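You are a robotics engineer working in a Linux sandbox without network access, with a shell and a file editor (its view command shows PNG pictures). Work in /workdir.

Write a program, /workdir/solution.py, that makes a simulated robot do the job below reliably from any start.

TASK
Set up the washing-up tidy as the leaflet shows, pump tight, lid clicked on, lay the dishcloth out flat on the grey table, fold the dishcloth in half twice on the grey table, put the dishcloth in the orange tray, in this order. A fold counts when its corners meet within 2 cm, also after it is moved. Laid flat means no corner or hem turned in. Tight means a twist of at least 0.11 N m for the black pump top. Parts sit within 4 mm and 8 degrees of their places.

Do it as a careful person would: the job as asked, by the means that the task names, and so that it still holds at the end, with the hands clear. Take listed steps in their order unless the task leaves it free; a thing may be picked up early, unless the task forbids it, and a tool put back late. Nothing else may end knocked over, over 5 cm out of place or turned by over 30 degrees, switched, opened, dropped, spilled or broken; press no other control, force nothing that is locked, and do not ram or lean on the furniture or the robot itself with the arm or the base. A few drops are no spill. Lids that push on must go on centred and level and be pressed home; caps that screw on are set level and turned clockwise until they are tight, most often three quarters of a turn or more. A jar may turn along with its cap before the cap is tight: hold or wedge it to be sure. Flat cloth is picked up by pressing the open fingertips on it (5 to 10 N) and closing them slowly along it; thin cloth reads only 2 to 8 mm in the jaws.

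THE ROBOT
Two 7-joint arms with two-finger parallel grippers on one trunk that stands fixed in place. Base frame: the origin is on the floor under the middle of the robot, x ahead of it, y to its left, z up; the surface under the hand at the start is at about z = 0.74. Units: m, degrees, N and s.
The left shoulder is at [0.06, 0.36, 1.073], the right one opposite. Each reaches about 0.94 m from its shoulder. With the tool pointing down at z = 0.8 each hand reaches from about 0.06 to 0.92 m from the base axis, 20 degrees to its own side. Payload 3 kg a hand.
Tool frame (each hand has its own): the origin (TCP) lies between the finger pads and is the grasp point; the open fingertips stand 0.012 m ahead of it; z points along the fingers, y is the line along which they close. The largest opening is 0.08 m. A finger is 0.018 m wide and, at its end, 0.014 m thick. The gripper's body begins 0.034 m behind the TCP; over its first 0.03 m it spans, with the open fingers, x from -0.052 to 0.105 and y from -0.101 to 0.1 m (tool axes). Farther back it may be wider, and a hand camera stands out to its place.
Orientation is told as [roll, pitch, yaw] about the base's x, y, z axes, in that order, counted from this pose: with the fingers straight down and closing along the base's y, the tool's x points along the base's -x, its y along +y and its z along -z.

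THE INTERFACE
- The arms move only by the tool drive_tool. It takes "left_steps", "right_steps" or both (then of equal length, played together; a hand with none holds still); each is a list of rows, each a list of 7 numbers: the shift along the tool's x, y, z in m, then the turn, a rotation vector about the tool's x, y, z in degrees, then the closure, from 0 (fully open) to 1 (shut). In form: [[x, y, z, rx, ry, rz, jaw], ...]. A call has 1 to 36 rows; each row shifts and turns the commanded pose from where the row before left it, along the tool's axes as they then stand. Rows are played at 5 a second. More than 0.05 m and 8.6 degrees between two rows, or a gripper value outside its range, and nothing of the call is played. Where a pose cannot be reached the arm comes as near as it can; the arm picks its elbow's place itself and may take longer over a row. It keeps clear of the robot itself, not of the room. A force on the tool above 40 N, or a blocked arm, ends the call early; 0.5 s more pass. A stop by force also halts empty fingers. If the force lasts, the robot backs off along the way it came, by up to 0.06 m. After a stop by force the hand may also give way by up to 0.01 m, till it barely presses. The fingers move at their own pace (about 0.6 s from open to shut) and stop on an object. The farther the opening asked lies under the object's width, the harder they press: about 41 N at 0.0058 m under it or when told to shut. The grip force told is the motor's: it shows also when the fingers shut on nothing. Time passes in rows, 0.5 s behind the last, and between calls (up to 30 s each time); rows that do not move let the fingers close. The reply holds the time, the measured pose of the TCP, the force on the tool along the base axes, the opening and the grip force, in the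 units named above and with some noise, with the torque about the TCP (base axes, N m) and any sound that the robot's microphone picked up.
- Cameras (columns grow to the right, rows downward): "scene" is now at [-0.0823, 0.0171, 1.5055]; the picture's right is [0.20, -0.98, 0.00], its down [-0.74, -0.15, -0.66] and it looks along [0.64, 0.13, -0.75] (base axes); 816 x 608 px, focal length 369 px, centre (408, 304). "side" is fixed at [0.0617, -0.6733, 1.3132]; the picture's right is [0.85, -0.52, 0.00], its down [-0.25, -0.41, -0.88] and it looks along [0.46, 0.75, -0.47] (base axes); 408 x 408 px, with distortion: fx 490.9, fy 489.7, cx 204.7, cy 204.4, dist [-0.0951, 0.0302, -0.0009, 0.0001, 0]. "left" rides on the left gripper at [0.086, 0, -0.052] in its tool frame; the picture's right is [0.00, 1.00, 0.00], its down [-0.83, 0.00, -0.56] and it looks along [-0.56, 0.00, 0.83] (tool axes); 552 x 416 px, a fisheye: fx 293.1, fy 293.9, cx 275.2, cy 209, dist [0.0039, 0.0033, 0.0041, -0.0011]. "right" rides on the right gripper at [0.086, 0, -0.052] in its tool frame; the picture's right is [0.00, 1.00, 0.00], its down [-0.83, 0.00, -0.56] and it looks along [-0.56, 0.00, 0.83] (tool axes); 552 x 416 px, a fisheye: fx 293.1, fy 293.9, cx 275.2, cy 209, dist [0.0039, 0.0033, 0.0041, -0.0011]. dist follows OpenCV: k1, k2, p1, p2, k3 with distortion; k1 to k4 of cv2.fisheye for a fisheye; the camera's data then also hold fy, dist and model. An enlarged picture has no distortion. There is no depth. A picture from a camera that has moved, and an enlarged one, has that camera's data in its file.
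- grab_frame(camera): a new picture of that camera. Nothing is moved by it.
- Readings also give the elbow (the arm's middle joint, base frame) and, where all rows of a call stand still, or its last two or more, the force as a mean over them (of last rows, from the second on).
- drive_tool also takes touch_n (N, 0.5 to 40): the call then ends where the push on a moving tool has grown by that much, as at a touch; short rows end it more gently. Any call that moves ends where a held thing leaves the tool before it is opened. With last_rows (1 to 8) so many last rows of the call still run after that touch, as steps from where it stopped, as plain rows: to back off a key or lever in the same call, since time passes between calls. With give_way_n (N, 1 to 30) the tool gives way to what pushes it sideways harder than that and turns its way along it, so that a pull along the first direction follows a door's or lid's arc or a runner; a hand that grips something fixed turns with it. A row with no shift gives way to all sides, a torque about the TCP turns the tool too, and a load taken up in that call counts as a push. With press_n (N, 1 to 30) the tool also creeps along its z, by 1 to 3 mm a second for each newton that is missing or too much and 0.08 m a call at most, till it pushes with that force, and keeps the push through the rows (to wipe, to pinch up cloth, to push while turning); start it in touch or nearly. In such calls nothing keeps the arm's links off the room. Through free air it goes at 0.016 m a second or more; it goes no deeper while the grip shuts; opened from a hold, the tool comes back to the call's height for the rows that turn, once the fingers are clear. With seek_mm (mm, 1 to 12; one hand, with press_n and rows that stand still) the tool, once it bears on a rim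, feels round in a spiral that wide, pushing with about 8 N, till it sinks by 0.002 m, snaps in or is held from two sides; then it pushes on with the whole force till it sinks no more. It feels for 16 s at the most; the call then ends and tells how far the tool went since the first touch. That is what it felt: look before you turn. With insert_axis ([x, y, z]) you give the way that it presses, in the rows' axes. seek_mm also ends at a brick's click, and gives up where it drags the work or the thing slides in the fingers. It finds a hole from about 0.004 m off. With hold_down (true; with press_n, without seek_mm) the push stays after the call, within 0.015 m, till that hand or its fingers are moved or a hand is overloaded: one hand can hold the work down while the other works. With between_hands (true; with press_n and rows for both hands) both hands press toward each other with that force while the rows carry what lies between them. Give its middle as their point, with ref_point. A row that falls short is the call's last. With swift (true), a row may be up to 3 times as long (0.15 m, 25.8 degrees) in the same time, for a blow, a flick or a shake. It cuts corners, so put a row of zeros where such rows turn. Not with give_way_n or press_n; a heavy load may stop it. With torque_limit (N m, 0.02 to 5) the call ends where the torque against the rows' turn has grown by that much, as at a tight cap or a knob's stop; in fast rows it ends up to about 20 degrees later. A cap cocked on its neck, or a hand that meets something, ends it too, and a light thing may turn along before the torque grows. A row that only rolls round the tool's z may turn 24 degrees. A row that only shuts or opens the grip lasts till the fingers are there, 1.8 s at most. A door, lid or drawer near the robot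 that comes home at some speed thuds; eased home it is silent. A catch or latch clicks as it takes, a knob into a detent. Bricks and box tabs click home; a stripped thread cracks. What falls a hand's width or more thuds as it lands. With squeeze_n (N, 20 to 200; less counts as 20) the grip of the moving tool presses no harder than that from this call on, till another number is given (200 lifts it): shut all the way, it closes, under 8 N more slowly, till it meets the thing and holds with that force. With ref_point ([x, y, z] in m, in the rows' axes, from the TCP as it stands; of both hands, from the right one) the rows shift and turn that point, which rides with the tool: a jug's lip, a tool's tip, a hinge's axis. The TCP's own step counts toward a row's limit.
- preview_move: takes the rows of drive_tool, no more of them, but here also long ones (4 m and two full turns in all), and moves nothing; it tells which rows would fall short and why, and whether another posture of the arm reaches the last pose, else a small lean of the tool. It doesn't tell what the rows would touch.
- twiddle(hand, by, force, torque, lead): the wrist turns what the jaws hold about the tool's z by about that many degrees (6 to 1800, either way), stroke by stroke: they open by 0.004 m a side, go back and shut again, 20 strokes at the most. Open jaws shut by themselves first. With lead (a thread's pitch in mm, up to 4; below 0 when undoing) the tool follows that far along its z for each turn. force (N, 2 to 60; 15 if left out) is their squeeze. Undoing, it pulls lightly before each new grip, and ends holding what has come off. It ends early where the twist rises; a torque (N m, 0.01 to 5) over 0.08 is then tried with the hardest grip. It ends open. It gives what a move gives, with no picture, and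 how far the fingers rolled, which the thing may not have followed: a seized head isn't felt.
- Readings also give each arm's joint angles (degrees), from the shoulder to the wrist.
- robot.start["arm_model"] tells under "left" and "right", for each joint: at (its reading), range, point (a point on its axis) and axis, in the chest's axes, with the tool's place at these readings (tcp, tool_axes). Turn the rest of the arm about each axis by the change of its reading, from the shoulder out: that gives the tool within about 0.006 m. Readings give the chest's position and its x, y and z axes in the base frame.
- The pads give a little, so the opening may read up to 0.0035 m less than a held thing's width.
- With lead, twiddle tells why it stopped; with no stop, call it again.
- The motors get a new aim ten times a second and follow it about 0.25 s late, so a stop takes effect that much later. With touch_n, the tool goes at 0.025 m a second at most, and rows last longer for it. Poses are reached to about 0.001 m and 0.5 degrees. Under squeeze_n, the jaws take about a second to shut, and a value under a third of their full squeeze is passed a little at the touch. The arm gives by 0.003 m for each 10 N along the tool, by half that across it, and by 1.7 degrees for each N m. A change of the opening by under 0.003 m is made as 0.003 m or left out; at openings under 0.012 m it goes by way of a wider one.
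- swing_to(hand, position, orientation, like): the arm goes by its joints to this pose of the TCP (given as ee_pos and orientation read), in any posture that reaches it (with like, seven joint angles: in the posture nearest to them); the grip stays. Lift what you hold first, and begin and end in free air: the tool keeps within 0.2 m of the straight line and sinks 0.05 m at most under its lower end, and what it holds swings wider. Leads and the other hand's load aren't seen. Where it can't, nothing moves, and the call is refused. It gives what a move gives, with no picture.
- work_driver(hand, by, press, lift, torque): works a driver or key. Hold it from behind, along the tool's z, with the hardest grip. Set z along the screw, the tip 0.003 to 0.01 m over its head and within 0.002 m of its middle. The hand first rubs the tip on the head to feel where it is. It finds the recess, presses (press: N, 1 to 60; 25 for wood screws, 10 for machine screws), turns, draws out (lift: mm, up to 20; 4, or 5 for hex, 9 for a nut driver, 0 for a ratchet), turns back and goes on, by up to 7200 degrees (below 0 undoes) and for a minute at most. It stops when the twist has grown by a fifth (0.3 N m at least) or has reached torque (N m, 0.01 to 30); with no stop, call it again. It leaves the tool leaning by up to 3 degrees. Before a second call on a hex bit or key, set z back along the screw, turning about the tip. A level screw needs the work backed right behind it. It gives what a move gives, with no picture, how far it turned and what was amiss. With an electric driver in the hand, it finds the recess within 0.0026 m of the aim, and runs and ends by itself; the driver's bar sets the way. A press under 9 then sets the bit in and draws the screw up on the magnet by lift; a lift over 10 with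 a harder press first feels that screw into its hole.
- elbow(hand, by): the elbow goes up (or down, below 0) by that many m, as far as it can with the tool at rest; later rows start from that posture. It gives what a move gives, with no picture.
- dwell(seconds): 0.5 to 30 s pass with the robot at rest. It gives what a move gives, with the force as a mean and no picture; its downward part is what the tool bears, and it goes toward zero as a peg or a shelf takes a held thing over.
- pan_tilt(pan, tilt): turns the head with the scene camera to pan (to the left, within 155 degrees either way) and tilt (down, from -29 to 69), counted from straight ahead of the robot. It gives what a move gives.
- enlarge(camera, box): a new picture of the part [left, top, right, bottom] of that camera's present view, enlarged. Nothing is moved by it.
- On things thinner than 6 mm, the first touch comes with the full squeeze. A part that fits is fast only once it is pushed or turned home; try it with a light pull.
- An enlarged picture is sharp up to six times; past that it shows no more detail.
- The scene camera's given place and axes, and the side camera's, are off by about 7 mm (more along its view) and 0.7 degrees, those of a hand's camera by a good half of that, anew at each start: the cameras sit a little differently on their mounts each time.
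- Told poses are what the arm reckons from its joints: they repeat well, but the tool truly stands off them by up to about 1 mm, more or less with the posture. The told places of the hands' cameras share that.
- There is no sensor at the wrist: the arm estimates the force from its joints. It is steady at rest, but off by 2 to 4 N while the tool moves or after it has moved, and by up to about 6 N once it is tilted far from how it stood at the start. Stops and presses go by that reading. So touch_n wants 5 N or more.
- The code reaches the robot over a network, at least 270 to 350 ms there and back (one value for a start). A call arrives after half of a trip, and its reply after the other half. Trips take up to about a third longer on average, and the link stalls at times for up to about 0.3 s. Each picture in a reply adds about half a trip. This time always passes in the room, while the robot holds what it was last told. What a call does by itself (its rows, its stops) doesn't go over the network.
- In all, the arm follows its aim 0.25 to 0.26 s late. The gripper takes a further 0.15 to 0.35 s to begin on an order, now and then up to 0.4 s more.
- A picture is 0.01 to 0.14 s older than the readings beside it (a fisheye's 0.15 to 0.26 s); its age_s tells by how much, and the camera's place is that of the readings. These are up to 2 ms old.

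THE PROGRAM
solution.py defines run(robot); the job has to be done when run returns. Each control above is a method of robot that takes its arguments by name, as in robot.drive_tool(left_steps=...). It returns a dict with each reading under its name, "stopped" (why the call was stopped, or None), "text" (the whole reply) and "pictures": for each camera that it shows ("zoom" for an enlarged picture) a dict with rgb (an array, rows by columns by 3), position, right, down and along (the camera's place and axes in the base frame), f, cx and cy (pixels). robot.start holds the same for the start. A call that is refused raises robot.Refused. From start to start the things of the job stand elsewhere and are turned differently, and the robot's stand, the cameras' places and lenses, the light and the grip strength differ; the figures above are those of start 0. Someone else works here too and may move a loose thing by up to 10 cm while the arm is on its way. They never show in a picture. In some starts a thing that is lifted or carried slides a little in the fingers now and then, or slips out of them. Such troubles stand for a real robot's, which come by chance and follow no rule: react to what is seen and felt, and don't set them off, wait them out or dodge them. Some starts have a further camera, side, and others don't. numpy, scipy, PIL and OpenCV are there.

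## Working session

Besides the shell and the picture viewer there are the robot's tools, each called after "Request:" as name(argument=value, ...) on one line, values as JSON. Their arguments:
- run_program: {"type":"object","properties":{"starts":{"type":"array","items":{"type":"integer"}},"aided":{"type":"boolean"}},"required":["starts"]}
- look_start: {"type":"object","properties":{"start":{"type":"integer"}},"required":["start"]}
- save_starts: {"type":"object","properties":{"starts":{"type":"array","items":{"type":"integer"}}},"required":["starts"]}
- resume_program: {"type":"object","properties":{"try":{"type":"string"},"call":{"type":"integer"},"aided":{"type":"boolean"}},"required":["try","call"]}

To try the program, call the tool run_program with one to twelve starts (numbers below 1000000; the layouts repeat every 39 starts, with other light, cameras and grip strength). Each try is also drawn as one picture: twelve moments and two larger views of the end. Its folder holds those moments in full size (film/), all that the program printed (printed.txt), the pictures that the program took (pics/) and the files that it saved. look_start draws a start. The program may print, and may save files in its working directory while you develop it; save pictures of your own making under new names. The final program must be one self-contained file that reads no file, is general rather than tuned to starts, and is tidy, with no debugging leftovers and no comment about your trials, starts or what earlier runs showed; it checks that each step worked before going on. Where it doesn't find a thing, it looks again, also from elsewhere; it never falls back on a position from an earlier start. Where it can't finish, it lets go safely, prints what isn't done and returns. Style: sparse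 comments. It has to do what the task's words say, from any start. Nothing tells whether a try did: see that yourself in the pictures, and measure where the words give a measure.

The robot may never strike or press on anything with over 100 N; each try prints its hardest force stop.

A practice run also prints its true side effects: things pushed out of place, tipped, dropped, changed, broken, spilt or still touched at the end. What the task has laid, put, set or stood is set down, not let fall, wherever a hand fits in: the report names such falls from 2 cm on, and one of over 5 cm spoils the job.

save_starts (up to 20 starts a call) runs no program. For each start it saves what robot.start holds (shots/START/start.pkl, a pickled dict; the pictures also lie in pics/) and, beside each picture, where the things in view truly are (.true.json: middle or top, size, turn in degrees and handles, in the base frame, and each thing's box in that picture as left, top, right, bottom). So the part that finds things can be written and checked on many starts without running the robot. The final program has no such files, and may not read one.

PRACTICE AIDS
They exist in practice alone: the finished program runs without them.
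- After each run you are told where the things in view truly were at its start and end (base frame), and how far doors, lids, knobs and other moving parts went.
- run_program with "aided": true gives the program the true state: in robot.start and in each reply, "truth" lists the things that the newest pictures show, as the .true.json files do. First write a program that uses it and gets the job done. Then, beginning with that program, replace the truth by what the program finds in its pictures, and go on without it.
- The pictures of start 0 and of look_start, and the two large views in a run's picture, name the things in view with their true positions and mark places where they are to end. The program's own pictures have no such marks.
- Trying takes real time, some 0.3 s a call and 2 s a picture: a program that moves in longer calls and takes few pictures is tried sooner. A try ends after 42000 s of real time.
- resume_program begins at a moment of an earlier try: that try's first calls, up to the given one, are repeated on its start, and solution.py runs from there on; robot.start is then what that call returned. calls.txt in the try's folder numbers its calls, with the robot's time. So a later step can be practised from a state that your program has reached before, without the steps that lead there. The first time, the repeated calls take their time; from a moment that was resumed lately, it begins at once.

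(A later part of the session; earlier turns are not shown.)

View /workdir/runs/066_start460/film.png

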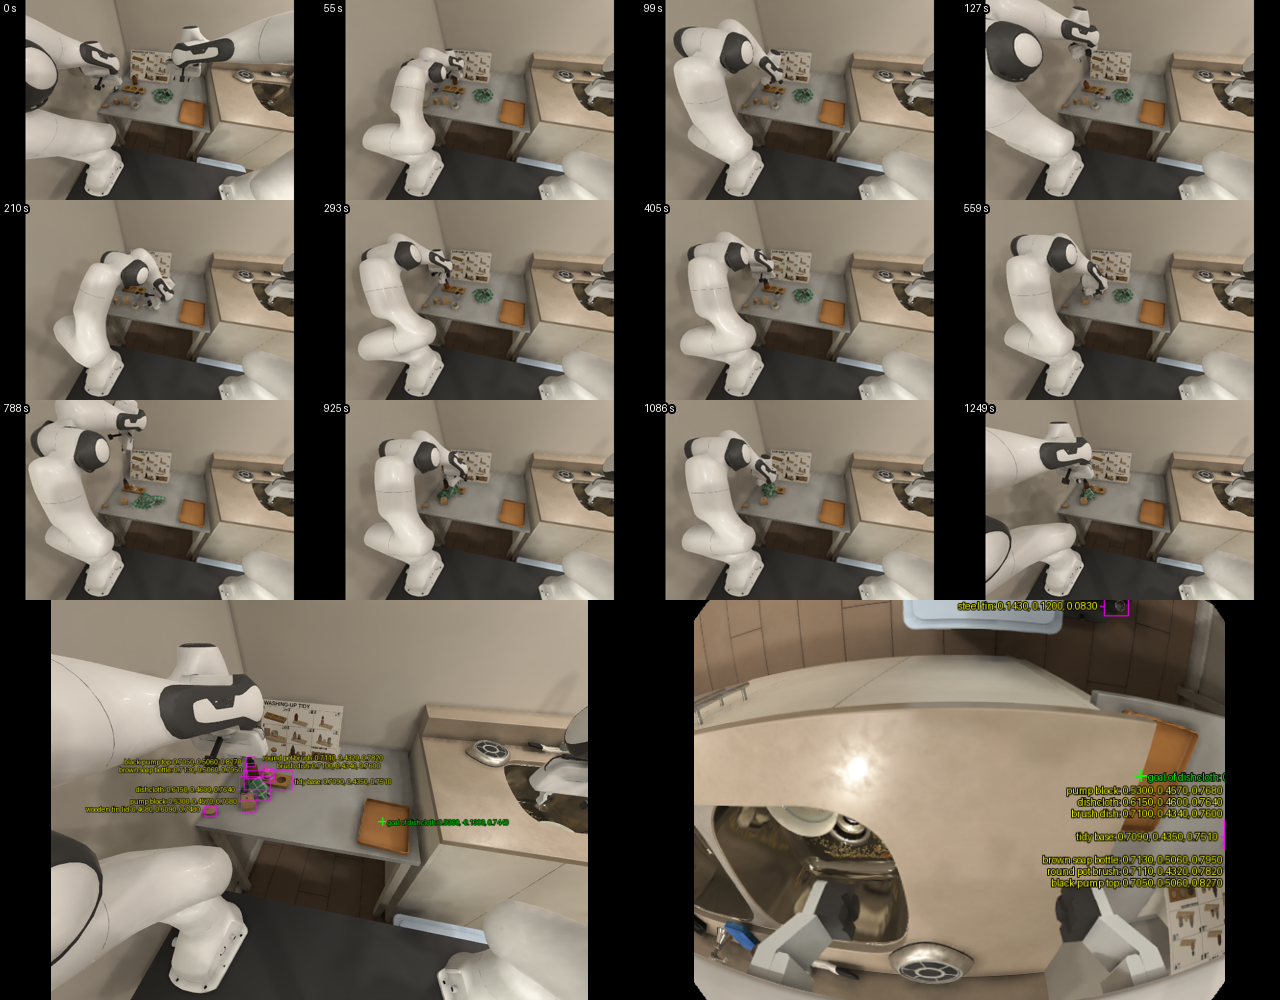

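View /workdir/runs/066_start474/film.png

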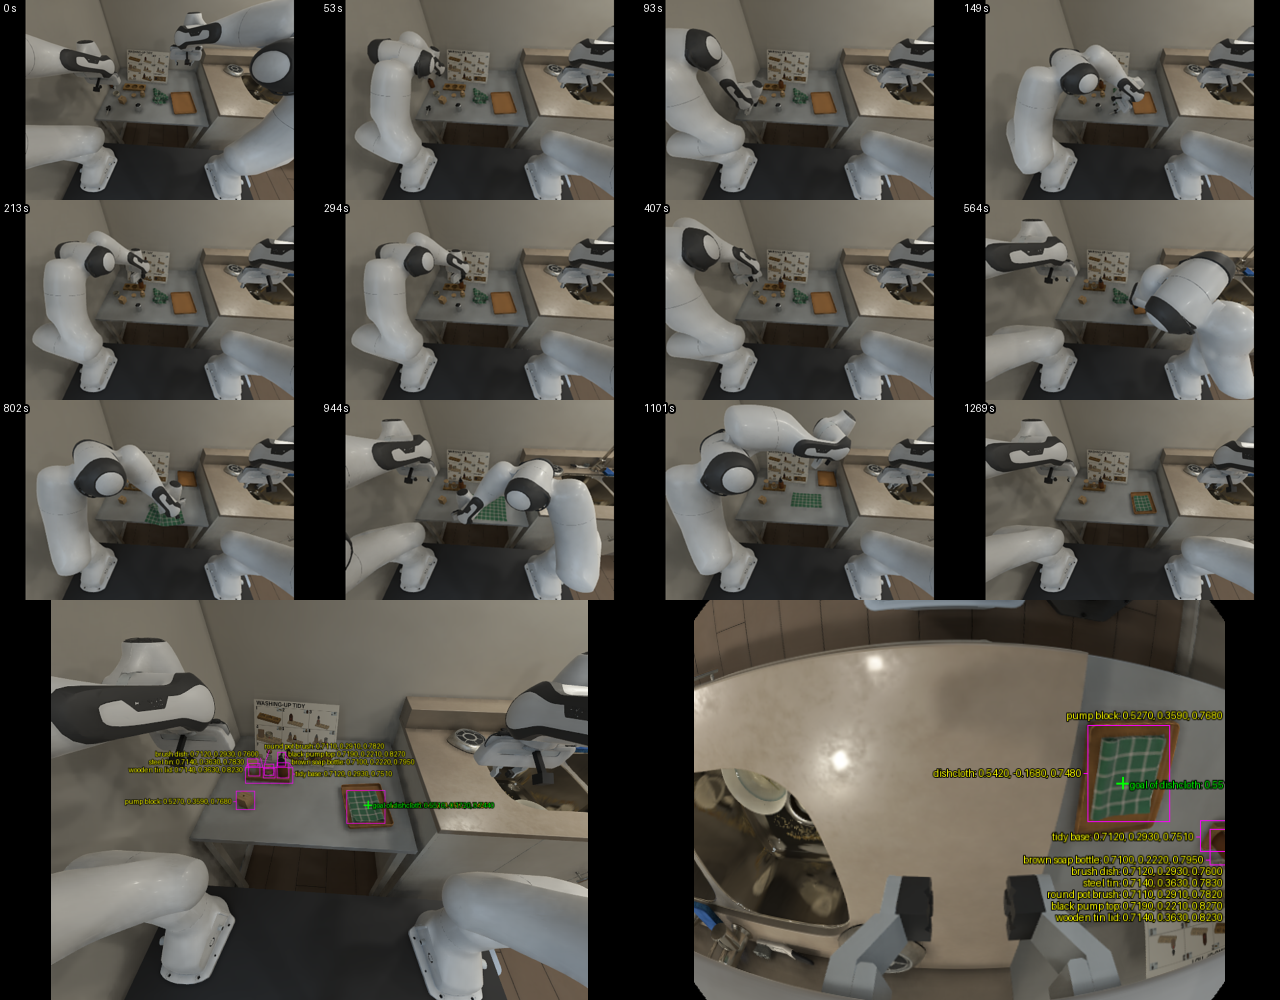

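```bash
cd /workdir && cmp solution.py /tmp/solution_066.py && echo same && cat runs/066_start460/printed.txt | head -40 && sed -n 285,352p runs/066_start460/calls.txt | cut -c1-200 && ls runs/066_start460/pics | grep png | awk -F_ '$1>=270 && $1<=360' | tr '\n' ' '
```

```text
same
Not done: setting up the tidy; laying out, folding and stowing the dishcloth (cannot find the tin).
285 603.2 s drive_tool
286 604.2 s drive_tool
287 605.3 s drive_tool
288 606.9 s drive_tool
289 608.1 s drive_tool
290 610.8 s swing_to
291 611.1 s enlarge
292 614.1 s swing_to
293 614.4 s enlarge
294 619.5 s swing_to
295 619.8 s enlarge
296 630.6 s swing_to
297 630.9 s enlarge
298 634.0 s swing_to
299 634.3 s enlarge
300 637.8 s swing_to
301 638.1 s enlarge
302 646.9 s swing_to
303 647.2 s enlarge
304 652.0 s swing_to
305 652.3 s enlarge
306 656.7 s swing_to
307 657.0 s enlarge
308 665.1 s drive_tool
309 667.3 s swing_to
310 670.4 s drive_tool
311 677.8 s drive_tool
312 679.8 s drive_tool
313 681.7 s drive_tool
314 684.5 s swing_to
315 689.7 s drive_tool
316 691.2 s drive_tool
317 692.3 s drive_tool
318 693.7 s drive_tool
319 695.3 s drive_tool
320 698.2 s swing_to
321 698.5 s enlarge
322 701.5 s swing_to
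323 701.8 s enlarge
324 706.9 s swing_to
325 707.2 s enlarge
326 717.5 s swing_to
327 717.8 s enlarge
328 722.2 s swing_to
329 722.5 s enlarge
330 728.5 s drive_tool
331 733.6 s swing_to
332 736.4 s drive_tool
333 737.5 s drive_tool
334 740.7 s drive_tool
335 743.7 s drive_tool
336 744.7 s drive_tool
337 746.1 s drive_tool
338 748.8 s drive_tool
339 751.8 s swing_to
340 752.1 s enlarge
341 754.6 s swing_to
342 755.0 s enlarge
343 760.4 s swing_to
344 760.7 s enlarge
345 771.6 s swing_to
346 771.9 s enlarge
347 775.0 s swing_to
348 775.3 s enlarge
349 778.6 s swing_to
350 779.0 s enlarge
351 788.4 s swing_to
352 788.7 s enlarge
276_zoom.png 278_zoom.png 280_zoom.png 284_left.png 291_left.png 298_left.png 302_left.png 313_zoom.png 315_zoom.png 317_zoom.png 322_left.png 332_zoom.png 334_zoom.png 336_zoom.png 339_zoom.png 341_zoom.png 343_zoom.png 345_zoom.png 347_zoom.png 349_zoom.png 
```

View /workdir/runs/066_start492/film.png

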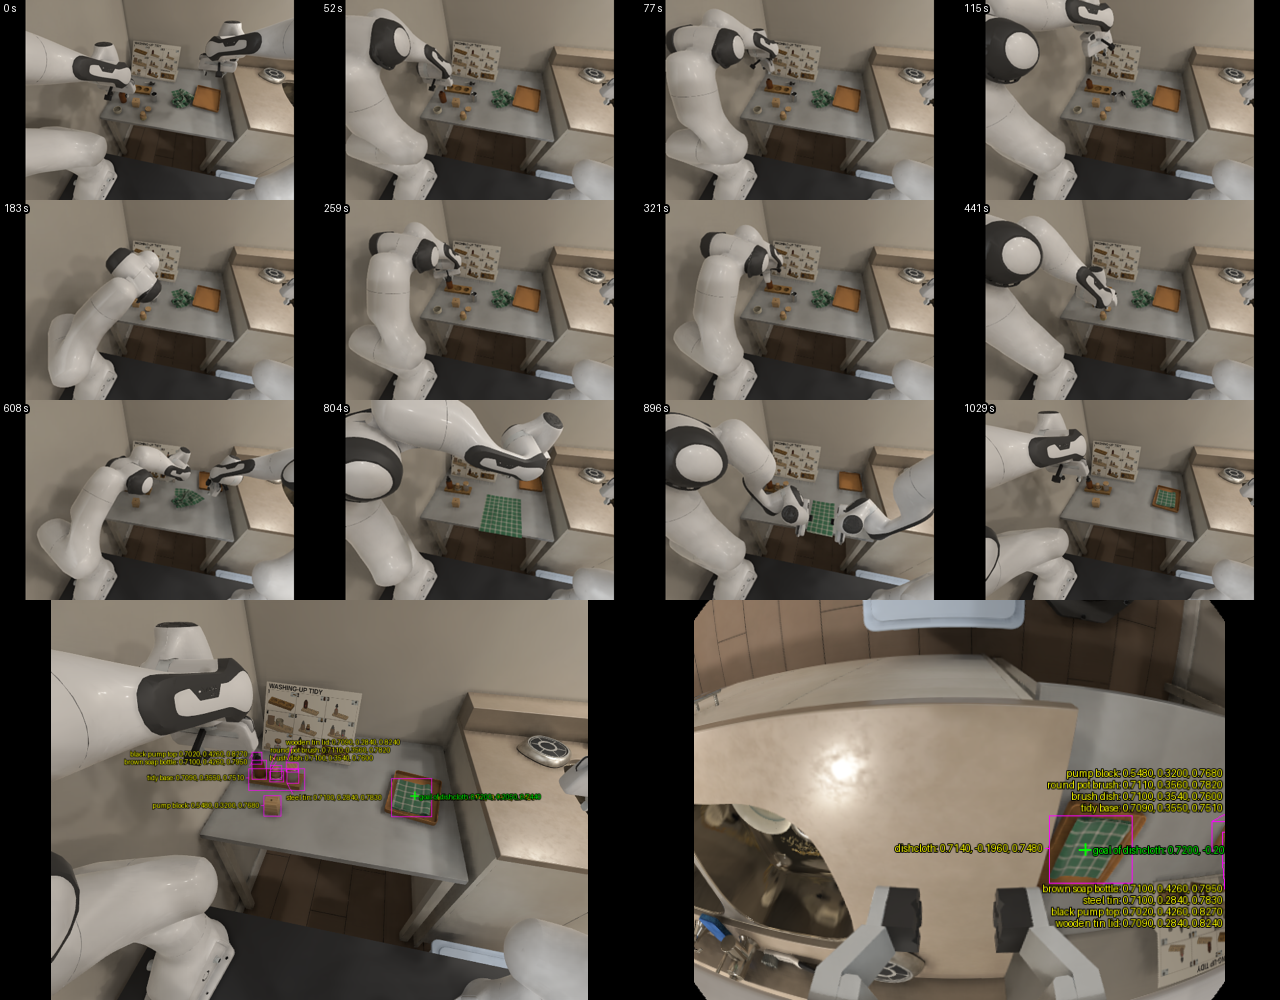

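```bash
cd /workdir && ls runs/066_start460/ && ls runs/066_start460/pics | grep png | tr '\n' ' ' && echo && ls runs/066_start460/film && awk '{print $1,$2,$4}' runs/066_start460/calls.txt | sed -n 130,290p | tr '\n' ';' ; echo; ls runs/066_start492
```

```text
calls.txt
film
film.png
pics
printed.txt
solution.py
000_left.png 000_right.png 000_scene.png 000_side.png 004_zoom.png 006_zoom.png 009_zoom.png 012_zoom.png 015_zoom.png 017_zoom.png 022_left.png 030_left.png 039_left.png 065_zoom.png 067_zoom.png 070_zoom.png 075_left.png 089_zoom.png 092_zoom.png 094_zoom.png 099_left.png 106_left.png 126_left.png 132_left.png 135_left.png 208_left.png 210_left.png 222_left.png 224_left.png 232_left.png 234_left.png 241_left.png 243_left.png 248_left.png 254_left.png 262_left.png 267_left.png 276_zoom.png 278_zoom.png 280_zoom.png 284_left.png 291_left.png 298_left.png 302_left.png 313_zoom.png 315_zoom.png 317_zoom.png 322_left.png 332_zoom.png 334_zoom.png 336_zoom.png 339_zoom.png 341_zoom.png 343_zoom.png 345_zoom.png 347_zoom.png 349_zoom.png 364_zoom.png 367_zoom.png 369_zoom.png 371_zoom.png 373_zoom.png 385_zoom.png 387_zoom.png 389_zoom.png 391_zoom.png 393_zoom.png 395_zoom.png 398_zoom.png 400_zoom.png 402_zoom.png 404_zoom.png 406_zoom.png 418_zoom.png 420_zoom.png 422_zoom.png 424_zoom.png 426_zoom.png 428_zoom.png 431_zoom.png 433_zoom.png 435_zoom.png 451_zoom.png 453_zoom.png 455_zoom.png 457_zoom.png 459_zoom.png 461_zoom.png 464_zoom.png 466_zoom.png 468_zoom.png 477_zoom.png 479_zoom.png 482_zoom.png 484_zoom.png 486_zoom.png 488_zoom.png 490_zoom.png 492_zoom.png 494_zoom.png 504_zoom.png 506_zoom.png 508_zoom.png 510_zoom.png 512_zoom.png 514_zoom.png 516_zoom.png 518_zoom.png 521_zoom.png 534_zoom.png 536_zoom.png 538_zoom.png 541_zoom.png 543_zoom.png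 545_zoom.png 547_zoom.png 549_zoom.png 551_zoom.png 
00_0s.png
01_55s.png
02_99s.png
03_127s.png
04_210s.png
05_293s.png
06_405s.png
07_559s.png
08_788s.png
09_925s.png
10_1086s.png
11_1249s.png
130 309.6 drive_tool;131 311.8 drive_tool;132 313.0 drive_tool;133 316.0 drive_tool;134 318.0 drive_tool;135 321.3 drive_tool;136 323.1 drive_tool;137 324.3 drive_tool;138 327.3 drive_tool;139 329.4 drive_tool;140 332.7 drive_tool;141 334.9 drive_tool;142 336.1 drive_tool;143 337.3 drive_tool;144 340.3 drive_tool;145 342.2 drive_tool;146 345.4 drive_tool;147 347.0 drive_tool;148 348.2 drive_tool;149 349.4 drive_tool;150 352.5 drive_tool;151 354.3 drive_tool;152 357.5 drive_tool;153 359.4 drive_tool;154 360.6 drive_tool;155 361.8 drive_tool;156 363.0 drive_tool;157 364.0 drive_tool;158 365.1 drive_tool;159 366.1 drive_tool;160 367.1 drive_tool;161 368.1 drive_tool;162 369.1 drive_tool;163 371.2 drive_tool;164 373.4 drive_tool;165 375.5 drive_tool;166 376.6 drive_tool;167 377.6 drive_tool;168 378.6 drive_tool;169 379.6 drive_tool;170 380.6 drive_tool;171 381.7 drive_tool;172 383.7 drive_tool;173 385.3 drive_tool;174 387.1 drive_tool;175 387.4 grab_frame;176 390.4 drive_tool;177 390.7 grab_frame;178 393.0 drive_tool;179 395.0 drive_tool;180 398.1 drive_tool;181 399.9 drive_tool;182 403.1 drive_tool;183 404.7 drive_tool;184 406.8 drive_tool;185 408.8 drive_tool;186 410.2 drive_tool;187 411.8 drive_tool;188 412.1 grab_frame;189 415.1 drive_tool;190 415.5 grab_frame;191 417.8 drive_tool;192 419.4 drive_tool;193 420.6 drive_tool;194 422.6 drive_tool;195 424.1 drive_tool;196 426.7 drive_tool;197 427.0 grab_frame;198 430.0 drive_tool;199 430.3 grab_frame;200 432.5 drive_tool;201 434.4 drive_tool;202 435.4 drive_tool;203 437.4 drive_tool;204 438.8 drive_tool;205 441.6 drive_tool;206 442.0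 grab_frame;207 444.9 drive_tool;208 445.3 grab_frame;209 447.9 drive_tool;210 450.3 swing_to;211 453.1 drive_tool;212 453.4 grab_frame;213 454.7 drive_tool;214 457.9 drive_tool;215 459.9 drive_tool;216 461.9 drive_tool;217 467.1 swing_to;218 467.4 grab_frame;219 468.8 drive_tool;220 473.3 drive_tool;221 475.1 drive_tool;222 476.1 drive_tool;223 477.3 drive_tool;224 479.0 drive_tool;225 479.3 grab_frame;226 481.0 drive_tool;227 482.8 swing_to;228 485.0 swing_to;229 488.6 drive_tool;230 488.9 grab_frame;231 490.4 drive_tool;232 493.8 drive_tool;233 495.8 drive_tool;234 496.8 drive_tool;235 498.2 drive_tool;236 500.6 drive_tool;237 504.3 swing_to;238 504.6 enlarge;239 507.6 swing_to;240 507.9 enlarge;241 513.0 swing_to;242 513.3 enlarge;243 518.3 drive_tool;244 520.7 swing_to;245 523.5 drive_tool;246 523.8 grab_frame;247 525.2 drive_tool;248 528.5 drive_tool;249 530.4 drive_tool;250 532.4 drive_tool;251 535.1 swing_to;252 535.4 grab_frame;253 536.7 drive_tool;254 540.7 drive_tool;255 543.2 drive_tool;256 544.3 drive_tool;257 545.5 drive_tool;258 547.1 drive_tool;259 547.4 grab_frame;260 549.6 drive_tool;261 551.3 swing_to;262 554.1 drive_tool;263 554.4 grab_frame;264 555.7 drive_tool;265 558.9 drive_tool;266 560.8 drive_tool;267 562.5 drive_tool;268 563.5 drive_tool;269 564.5 drive_tool;270 566.1 drive_tool;271 567.8 drive_tool;272 571.6 swing_to;273 571.9 enlarge;274 574.9 swing_to;275 575.2 enlarge;276 580.2 swing_to;277 580.5 enlarge;278 590.2 drive_tool;279 591.7 swing_to;280 594.5 drive_tool;281 594.8 grab_frame;282 596.1 drive_tool;283 599.3 drive_tool;284 601.2 drive_tool;285 603.2 drive_tool;286 604.2 drive_tool;287 605.3 drive_tool;288 606.9 drive_tool;289 608.1 drive_tool;290 610.8 swing_to;
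calls.txt
film
film.png
pics
printed.txt
solution.py
```

```bash
cd /workdir && python3 - <<'E'
from PIL import Image, ImageDraw
names="276_zoom 278_zoom 280_zoom 284_left 291_left 298_left 302_left 313_zoom 315_zoom 317_zoom 322_left 332_zoom".split()
W,H=420,320
m=Image.new('RGB',(W*4,H*3))
for i,n in enumerate(names):
    im=Image.open(f'runs/066_start460/pics/{n}.png').convert('RGB'); im.thumbnail((W,H))
    ImageDraw.Draw(im).text((4,4),n,fill=(255,255,0))
    m.paste(im,(i%4*W,i//4*H))
m.save('/tmp/m460.png')
E
grep -n "def click_lid" -A42 solution.py
```

```text
1686:    def click_lid(self):
1687-        hand, room = self.hand, self.room
1688-        for force in (30, 35):
1689-            if 'snap' in self.body.heard:
1690-                return
1691-            hand.set_gap(0.012)
1692-            options = [(room.things['lid'].pos + 0.029 * UP, tool_axes(yaw, pitch), abs(pitch) / 10, None)
1693-                       for yaw in YAWS for pitch in (0, 15, -15, 30, -30)]
1694-            station = hand.swing(hand.stations(options, room.solids('lid', 'tin'), 0.012, 0.07), room.solids())
1695-            lid = self.eyes.confirm('lid', room.things['lid'], share=0.6)
1696-            self.lower(lid.pos + 0.029 * UP, 0.01)
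1697-            hand.press(force, 12)
1698-            hand.move(station.above)
1699-
1700-
1701-# ---------------------------------------------------------------- courses for one hand or both
1702-
1703-# A way is a list of marks; the jaws close along the bearing `closing`, and `pace` is the length of a row.
1704-Mark = namedtuple('Mark', 'pos closing tilt gap pace')
1705-Step = namedtuple('Step', 'pos axes gap pace')
1706-Course = namedtuple('Course', 'cost steps tag station hulls', defaults=[None] * 3)
1707-AWKWARD = 19
1708-
1709-
1710-def steps_of(hand, way, flip, lean=0.0):
1711-    """The fingertips tilt toward the closing bearing and lean to its left; high up, they also lean to keep the wrist in easy reach."""
1712-    pos, closing, tilt, gap, pace = (np.array(column, float) for column in zip(*way))
1713-    ahead, height = heading(closing), pos[:, 2] - TABLE
1714-    axes = spin(tilt[:, None] * np.cross(ahead, UP)) @ spin((lean * ahead.T).T) @ spin((closing + flip)[:, None] * UP) @ tool_axes(0)
1715-    wrist = pos - 0.207 * axes[..., 2] - hand.chain.points[0]
1716-    far = np.clip(norm(wrist) - 0.755, 0, 0.1) * np.clip((height - 0.05) / 0.05, 0, 1)
1717-    near = np.interp(wrist[:, 0], [0.15, 0.2, 0.28], [0.17, 0.08, 0]) * np.clip((height - 0.08) / 0.12, 0, 1)
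1718-    ease = far[:, None] * unit(np.cross(wrist, UP)) + near[:, None] * LEFT
1719-    return list(map(Step, pos, spin(300 * ease * (gap == 0)[:, None]) @ axes, gap, pace))
1720-
1721-
1722-def refined(pos, axes):
1723-    """Paths (first index) with poses put in so that no step is long, and where the given poses now are."""
1724-    more, given = [(pos[0], axes[0])], [0]
1725-    for i in range(len(pos) - 1):
1726-        shift, turn = pos[i + 1] - pos[i], spin_of(axes[i + 1] @ np.swapaxes(axes[i], -1, -2))
1727-        count = int(np.ceil(max(norm(shift).max() / 0.05, norm(turn).max() / 12) - 0.001))
1728-        more += [(pos[i] + n / count * shift, spin(n / count * turn) @ axes[i]) for n in range(1, count + 1)]
```

View /tmp/m460.png

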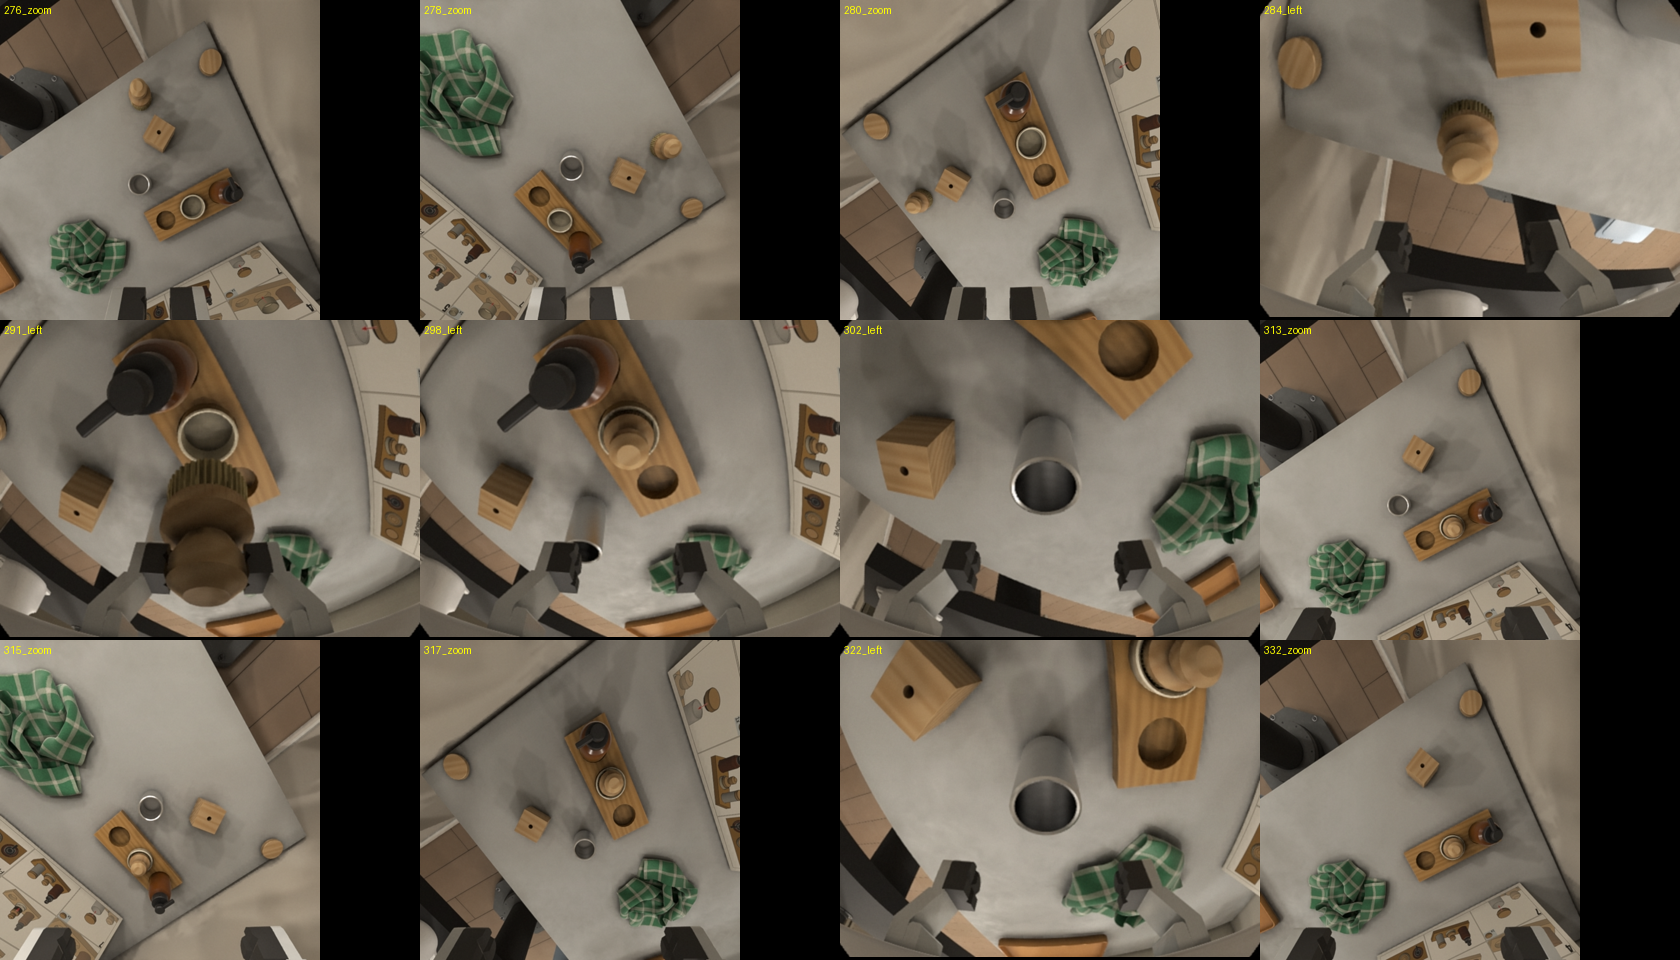

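```bash
cd /workdir && grep -n "heard\|click_lid\|def survey\|def assemble\|def pick\|def seat\|def run" solution.py && sed -n 1630,1686p solution.py && for d in runs/066_start*; do echo "$d calls=$(wc -l < $d/calls.txt) end=$(tail -1 $d/calls.txt | cut -d' ' -f2) printed: $(cat $d/printed.txt | tr '\n' ' ')"; done
```

```text
441:        self.heard = ''
447:        self.heard += str(reply.get('heard') or '')
533:    def seat(self, name):
1077:    def survey(self, calibrate=False):
1272:        self.insist(self.click_lid)
1392:            if hand.pos[2] < level - min(0.4 * rim, 0.004) or 'snap' in self.body.heard:
1403:    def picks(self, name, grips, width):
1444:    def pick(self, name, stations, width):
1515:        pos, self.body.heard = seat + grip.pos, ''
1521:        if not -0.0045 < short < (part.rim + 0.005 if name == 'pump' else 0.55 * part.rim) and 'snap' not in self.body.heard:
1686:    def click_lid(self):
1689:            if 'snap' in self.body.heard:
2343:def run(robot):
        rest, twists = hand.force[2], []
        for _ in range(3 if force > 15 else force > 0):
            if hand.force[2] - rest < force - 2:
                hand.move(hand.aim.pos - GIVE * (force - hand.force[2] + rest) * UP, count=2)
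        for _ in range(parts):
            if hand.move(axes=spin(-turn / parts * UP) @ hand.aim.axes, turn=8.4)['stopped']:
                raise Trouble('the pump jams')
            twists.append(hand.torque[2])
        self.room.things['pump'] = Pose(pump.pos, spin(-turn * UP) @ pump.axes)
        self.body.play({hand: [(grip, hand.aim.axes, 1), (grip, hand.aim.axes, 0)]})
        return turn, np.mean(twists)

    def find_pump(self, station, screwed=0.0):
        """Looks at the pump on the bottle; gives how far its spout is anticlockwise of where the leaflet shows it."""
        room, sights = self.room, []
        self.hand.move(station.above)
        for turn in (-80, 0):
            self.hand.move(station.above, spin(turn * UP) @ station.axes, turn=8.4)
            sights.append(self.eyes.look(wide=True))
        known = room.things['pump']
        seen = self.eyes.confirm('pump', Pose(known.pos - screwed * UP, known.axes), 0.005, 60, sights=sights)
        pos = known.pos if norm(seen.pos[:2] - known.pos[:2]) < 0.004 else seen.pos + screwed * UP
        pump = Pose(pos, spout_axes(sights, seen) if screwed else seen.axes)
        room.things['base'] = self.eyes.confirm('base', room.things['base'], turn=8, share=0.5, sights=sights)
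        room.things.update(pump=pump, bottle=upright(at_height(pump.pos, TABLE + WELL_FLOOR)))
        return wrap(bearing(pump.axes[:, 0]) - bearing(room.things['base'].axes[:, 0]) + 90)

    def screw_down(self):
        """Pressed into its well, the bottle holds against the twist; unpressed, it turns along till the spout points right."""
        stations = self.plan_strokes()
        if not stations and not self.drawn:
            self.draw_base()
            self.take_stock()
            stations = self.plan_strokes()
        if not stations:
            raise Trouble('there is no room to turn the pump')
        self.hand.set_gap(OPEN)
        station = self.hand.swing(stations, self.room.solids())
        self.find_pump(station)
        turned = 0
        while turned < 700:
            turned += self.stroke(station, 90, 10 if turned < 500 else 22)[0]
        for force in (30, 31, 32):
            twist = self.stroke(station, 45, force, 6)[1] - self.stroke(station, 45, 0, 6)[1]
            if twist > 0.12:
                break
        for _ in range(12):
            rest = self.find_pump(station, 0.004)
            if -4.5 < rest < 3.5:
                return
            # The spout is brought up to its place from one side, since turning back would loosen the pump.
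            rest = rest % 360 - np.interp(rest % 360, (8, 20, 60), (1, 5, 16))
            while rest > 1.5:
                rest -= self.stroke(station, rest)[0]
        raise Trouble('the spout does not point the way the leaflet shows')

    def click_lid(self):
runs/066_start460 calls=498 end=1248.4 printed: Not done: setting up the tidy; laying out, folding and stowing the dishcloth (cannot find the tin). 
runs/066_start462 calls=522 end=1202.9 printed: The tidy is set up and the folded dishcloth is in the tray. 
runs/066_start466 calls=444 end=1025.6 printed: The tidy is set up and the folded dishcloth is in the tray. 
runs/066_start468 calls=444 end=979.2 printed: The tidy is set up and the folded dishcloth is in the tray. 
runs/066_start471 calls=425 end=1007.0 printed: The tidy is set up and the folded dishcloth is in the tray. 
runs/066_start474 calls=538 end=1268.7 printed: The tidy is set up and the folded dishcloth is in the tray. 
runs/066_start477 calls=469 end=1102.8 printed: The tidy is set up and the folded dishcloth is in the tray. 
runs/066_start480 calls=574 end=1382.3 printed: The tidy is set up and the folded dishcloth is in the tray. 
runs/066_start484 calls=415 end=934.0 printed: The tidy is set up and the folded dishcloth is in the tray. 
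runs/066_start490 calls=541 end=1228.9 printed: The tidy is set up and the folded dishcloth is in the tray. 
runs/066_start492 calls=466 end=1028.8 printed: The tidy is set up and the folded dishcloth is in the tray. 
runs/066_start493 calls=465 end=1067.9 printed: The tidy is set up and the folded dishcloth is in the tray. 
```

```bash
cd /workdir && for d in runs/066_start*; do echo "$d"; awk '{c=$4; s=(c=="drive_tool")?"d":(c=="swing_to")?"S":(c=="enlarge")?"E":(c=="grab_frame")?"g":(c=="twiddle")?"T":substr(c,1,1); printf "%s", s} END{print ""}' $d/calls.txt | cut -c1-330; done
```

```text
runs/066_start460
SSESESESESESEdSdgddddSgddddddgdSSSddddSSddddddddSESESEdSdgddddSdddddSESESEdSdgddddSgddddddddddddddddgdSSddgdgdddddddddddddddddddddddddddddddddddddddddddddddddddddddddddddddddgdgddddddddddgdgddddddgdgddddddgdgdSdgddddSgddddddgdSSdgddddddSESESEdSdgddddSgddddddgdSdgddddddddSESESEdSdgddddddddSESESESESESESESESEdSddddSdddddSESESESESEd
runs/066_start462
SSESESESESESEdSdgddddSSgddddddgdSSdgddddSSddddSESESEdSdddddSddddddSESESEdSdgddddSSdddddSESESEdSdgddddSSSgddddddddddgdSdgdddddSESESEdSSddgdgdddddddddddddddddddddddddddddddddddddddddddddddddddddddddddddddddddddgdgddddddgdgddddddgdgddddddgdgdSSSdgddddSgddddddgdSdgdddSESESEdSdgddddSgddddddgdSdgddddddddSESESEdSdgddddSgddddddgdSdgdddd
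runs/066_start466
SSESESESESESEdSdgddddSgddddddgdSSddddSddddddddSESESEdSdgddddSSgddddddddddddgdSSSddgdgddddddddddddddddddddddddddddddddddddddddddddddddddddddddddddddddddddddddddddddddddgdgddddddddddddddgdgddddddgdgddddddgdgdSSdgddddSSgddddddgdSdgddddSgddddddgdSdgddddSgddddddgdSdgddddSgdddddddgSESEdSddddSESEdSSSddddSSSSESEdSSSdddddddddSSEdSdddSEdS
runs/066_start468
SSESESESESESEdSdgddddSgddddddgdSdgddddSSSgdddddddddddgdSSddgdgddddddddddddddddddddddddddddddddddddddddddddddddddddddddddddddddddddddddgdgddddddddddddddddddgdgddddddgdgddddddgdgdSdgddddSSSgddddddgdSdgddddSgddddddgdSSSdgddddSgddddddgdSSdgddddSSSgdddddddgSESESEdSSSSddddSSSSESEdSdddSEdSSSdddddddddSSSEdSSddddSSSSdddSEdSdddSEdSSSSdddd
runs/066_start471
SSESESESESESEdSdgdddSESESEdSdgddddSSgddddddgdSdgddddSSSgdddddddgdSSSSddgdgddddddddddddddddddddddddddddddddddddddddddddddddddddddddddddddddddddgdgddddddddddgdgddddddgdgdSSSSdgddddSgddddddgdSSSSdgddddSSSgddddddgdSdgddddSgddddddgdSdgddddSgdddddddgSESESEdSSSddddSSSESEdSddddSEdSSSdddddddddSSEdSddddSSdddSSEdSdddSEdSSSddddddSSEdSddddSS
runs/066_start474
SSESESESESESEdSdgddddSgddddddgdSdgddddSdddddSESESEdSdgddddSgdddddddgdSddgdgdddddddddddddddddddddddddddddddddddddddddddddddddddddddddddddddddddgdgddddddddddddddddddgdgddddddgdgddddddgdgdSSdgddddSSSgddddddgdSSSdgddddSSSgddddddgdSdgddddSgddddddgdSdgddddSgdddddddgSESESEdSSSddddSSSSESEdSSSddddddddddSSEdSSSSddddddddddSSEdSdddSEdSdddSE
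runs/066_start477
SSESESESESESEdSdgddddSgddddddgdSdgddddSdddddSESESEdSdgddddSgddddddddddddgdSddgdgddddddddddddddddddddddddddddddddddddddddddddddddddddddddddddddddddddddddgdgddddddddddddddgdgddddddgdgddddddgdgdSdgddddSgddddddgdSdgddddSgddddddgdSdgddddSgddddddgdSdgddddSgdddddddgSSESESEdSSSddddSSSSESEdSSSSddddddddddSSEdSSSSddddddddddSSEdSdddSEdSSSSd
runs/066_start480
SSESESESESESEdSdgdddSESESEdSdgddddSgddddddgdSSdgddddSdddddSESESEdSdgdddddSESESEdSdgdddddSESESEdSdgdddddSESESEdSdddddSdddddSESESEdSdgddddSgddddddddddgdSSddgdgddddddddddddddddddddddddddddddddddddddddddddddddddddddddddddddddddddddddgdgddddddddddddddgdgddddddgdgddddddgdgdSSdgddddSgddddddgdSdgddddSgddddddgdSdgddddSgddddddgdSdgddddSgd
runs/066_start484
SSESESESESESEdSdgddddSgddddddgdSdgddddSdddddSESESEdSdgddddSgdddddddgdSddgdgdddddddddddddddddddddddddddddddddddddddddddddddddddddddddddddddddddddddgdgddddddgdgddddddgdgdSdgddddSgddddddgdSSSdgddddSSSgddddddgdSdgddddSgddddddgdSdgddddSgdddddddgSESESEdSSSddddSSSSESEdSdddSEdSSSSddddddddddSSSEdSdddSEdSSSSddddddSSSEdSSddddSSSSdddSEdSddd
runs/066_start490
SSESESESESESEdSdgddddSSgddddddgdSdgddddSdddddSESESEdSdgddddSSgdddddddddddddddddddddddddddddddddddddgdSSSddgdgdddddddddddddddddddddddddddddddddddddddddddddddddddddddddddddddddddddddddddddddddddddddddddddddgdgddddddgdgddddddgdgddddddgdgdSSdgddddddddSESESEdSdgddddSgddddddgdSdgddddddddSESESEdSdgddddSgddddddgdSdgddddSgddddddgdSdgdddd
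runs/066_start492
SSESESESESESEdSdgddddSSgddddddgdSdgddddSSdddddSESESEdSdgddddSSSgddddddddddddddgdSddgdgdddddddddddddddddddddddddddddddddddddddddddddddddddddddddddddddddddddddddddddddddddddgdgddddddddddgdgddddddgdgddddddgdgdSSdgddddSSgddddddgdSdgddddSgddddddgdSdgddddSgddddddgdSdgddddSgdddddddgSESESEdSSddddSSSSESEdSSdddSSSEdSSSSSSddddddddddSSEdSSd
runs/066_start493
SSESESESESESEdSdgddddSgddddddgdSSddddSSddddddddSESESEdSdgddddSSgddddddddddddgdSSddgdgdddddddddddddddddddddddddddddddddddddddddddddddddddddddddddddddddddddgdgddddddddddddddddddgdgddddddgdgdSSdgddddSSSgddddddgdSdgddddddSESESEdSdgddddSgddddddgdSdgddddSSgddddddgdSdgddddSgdddddddgSESESEdSSSddddSSSSESEdSdddSEdSdddSEdSSSSSdddddddddSSEd
```

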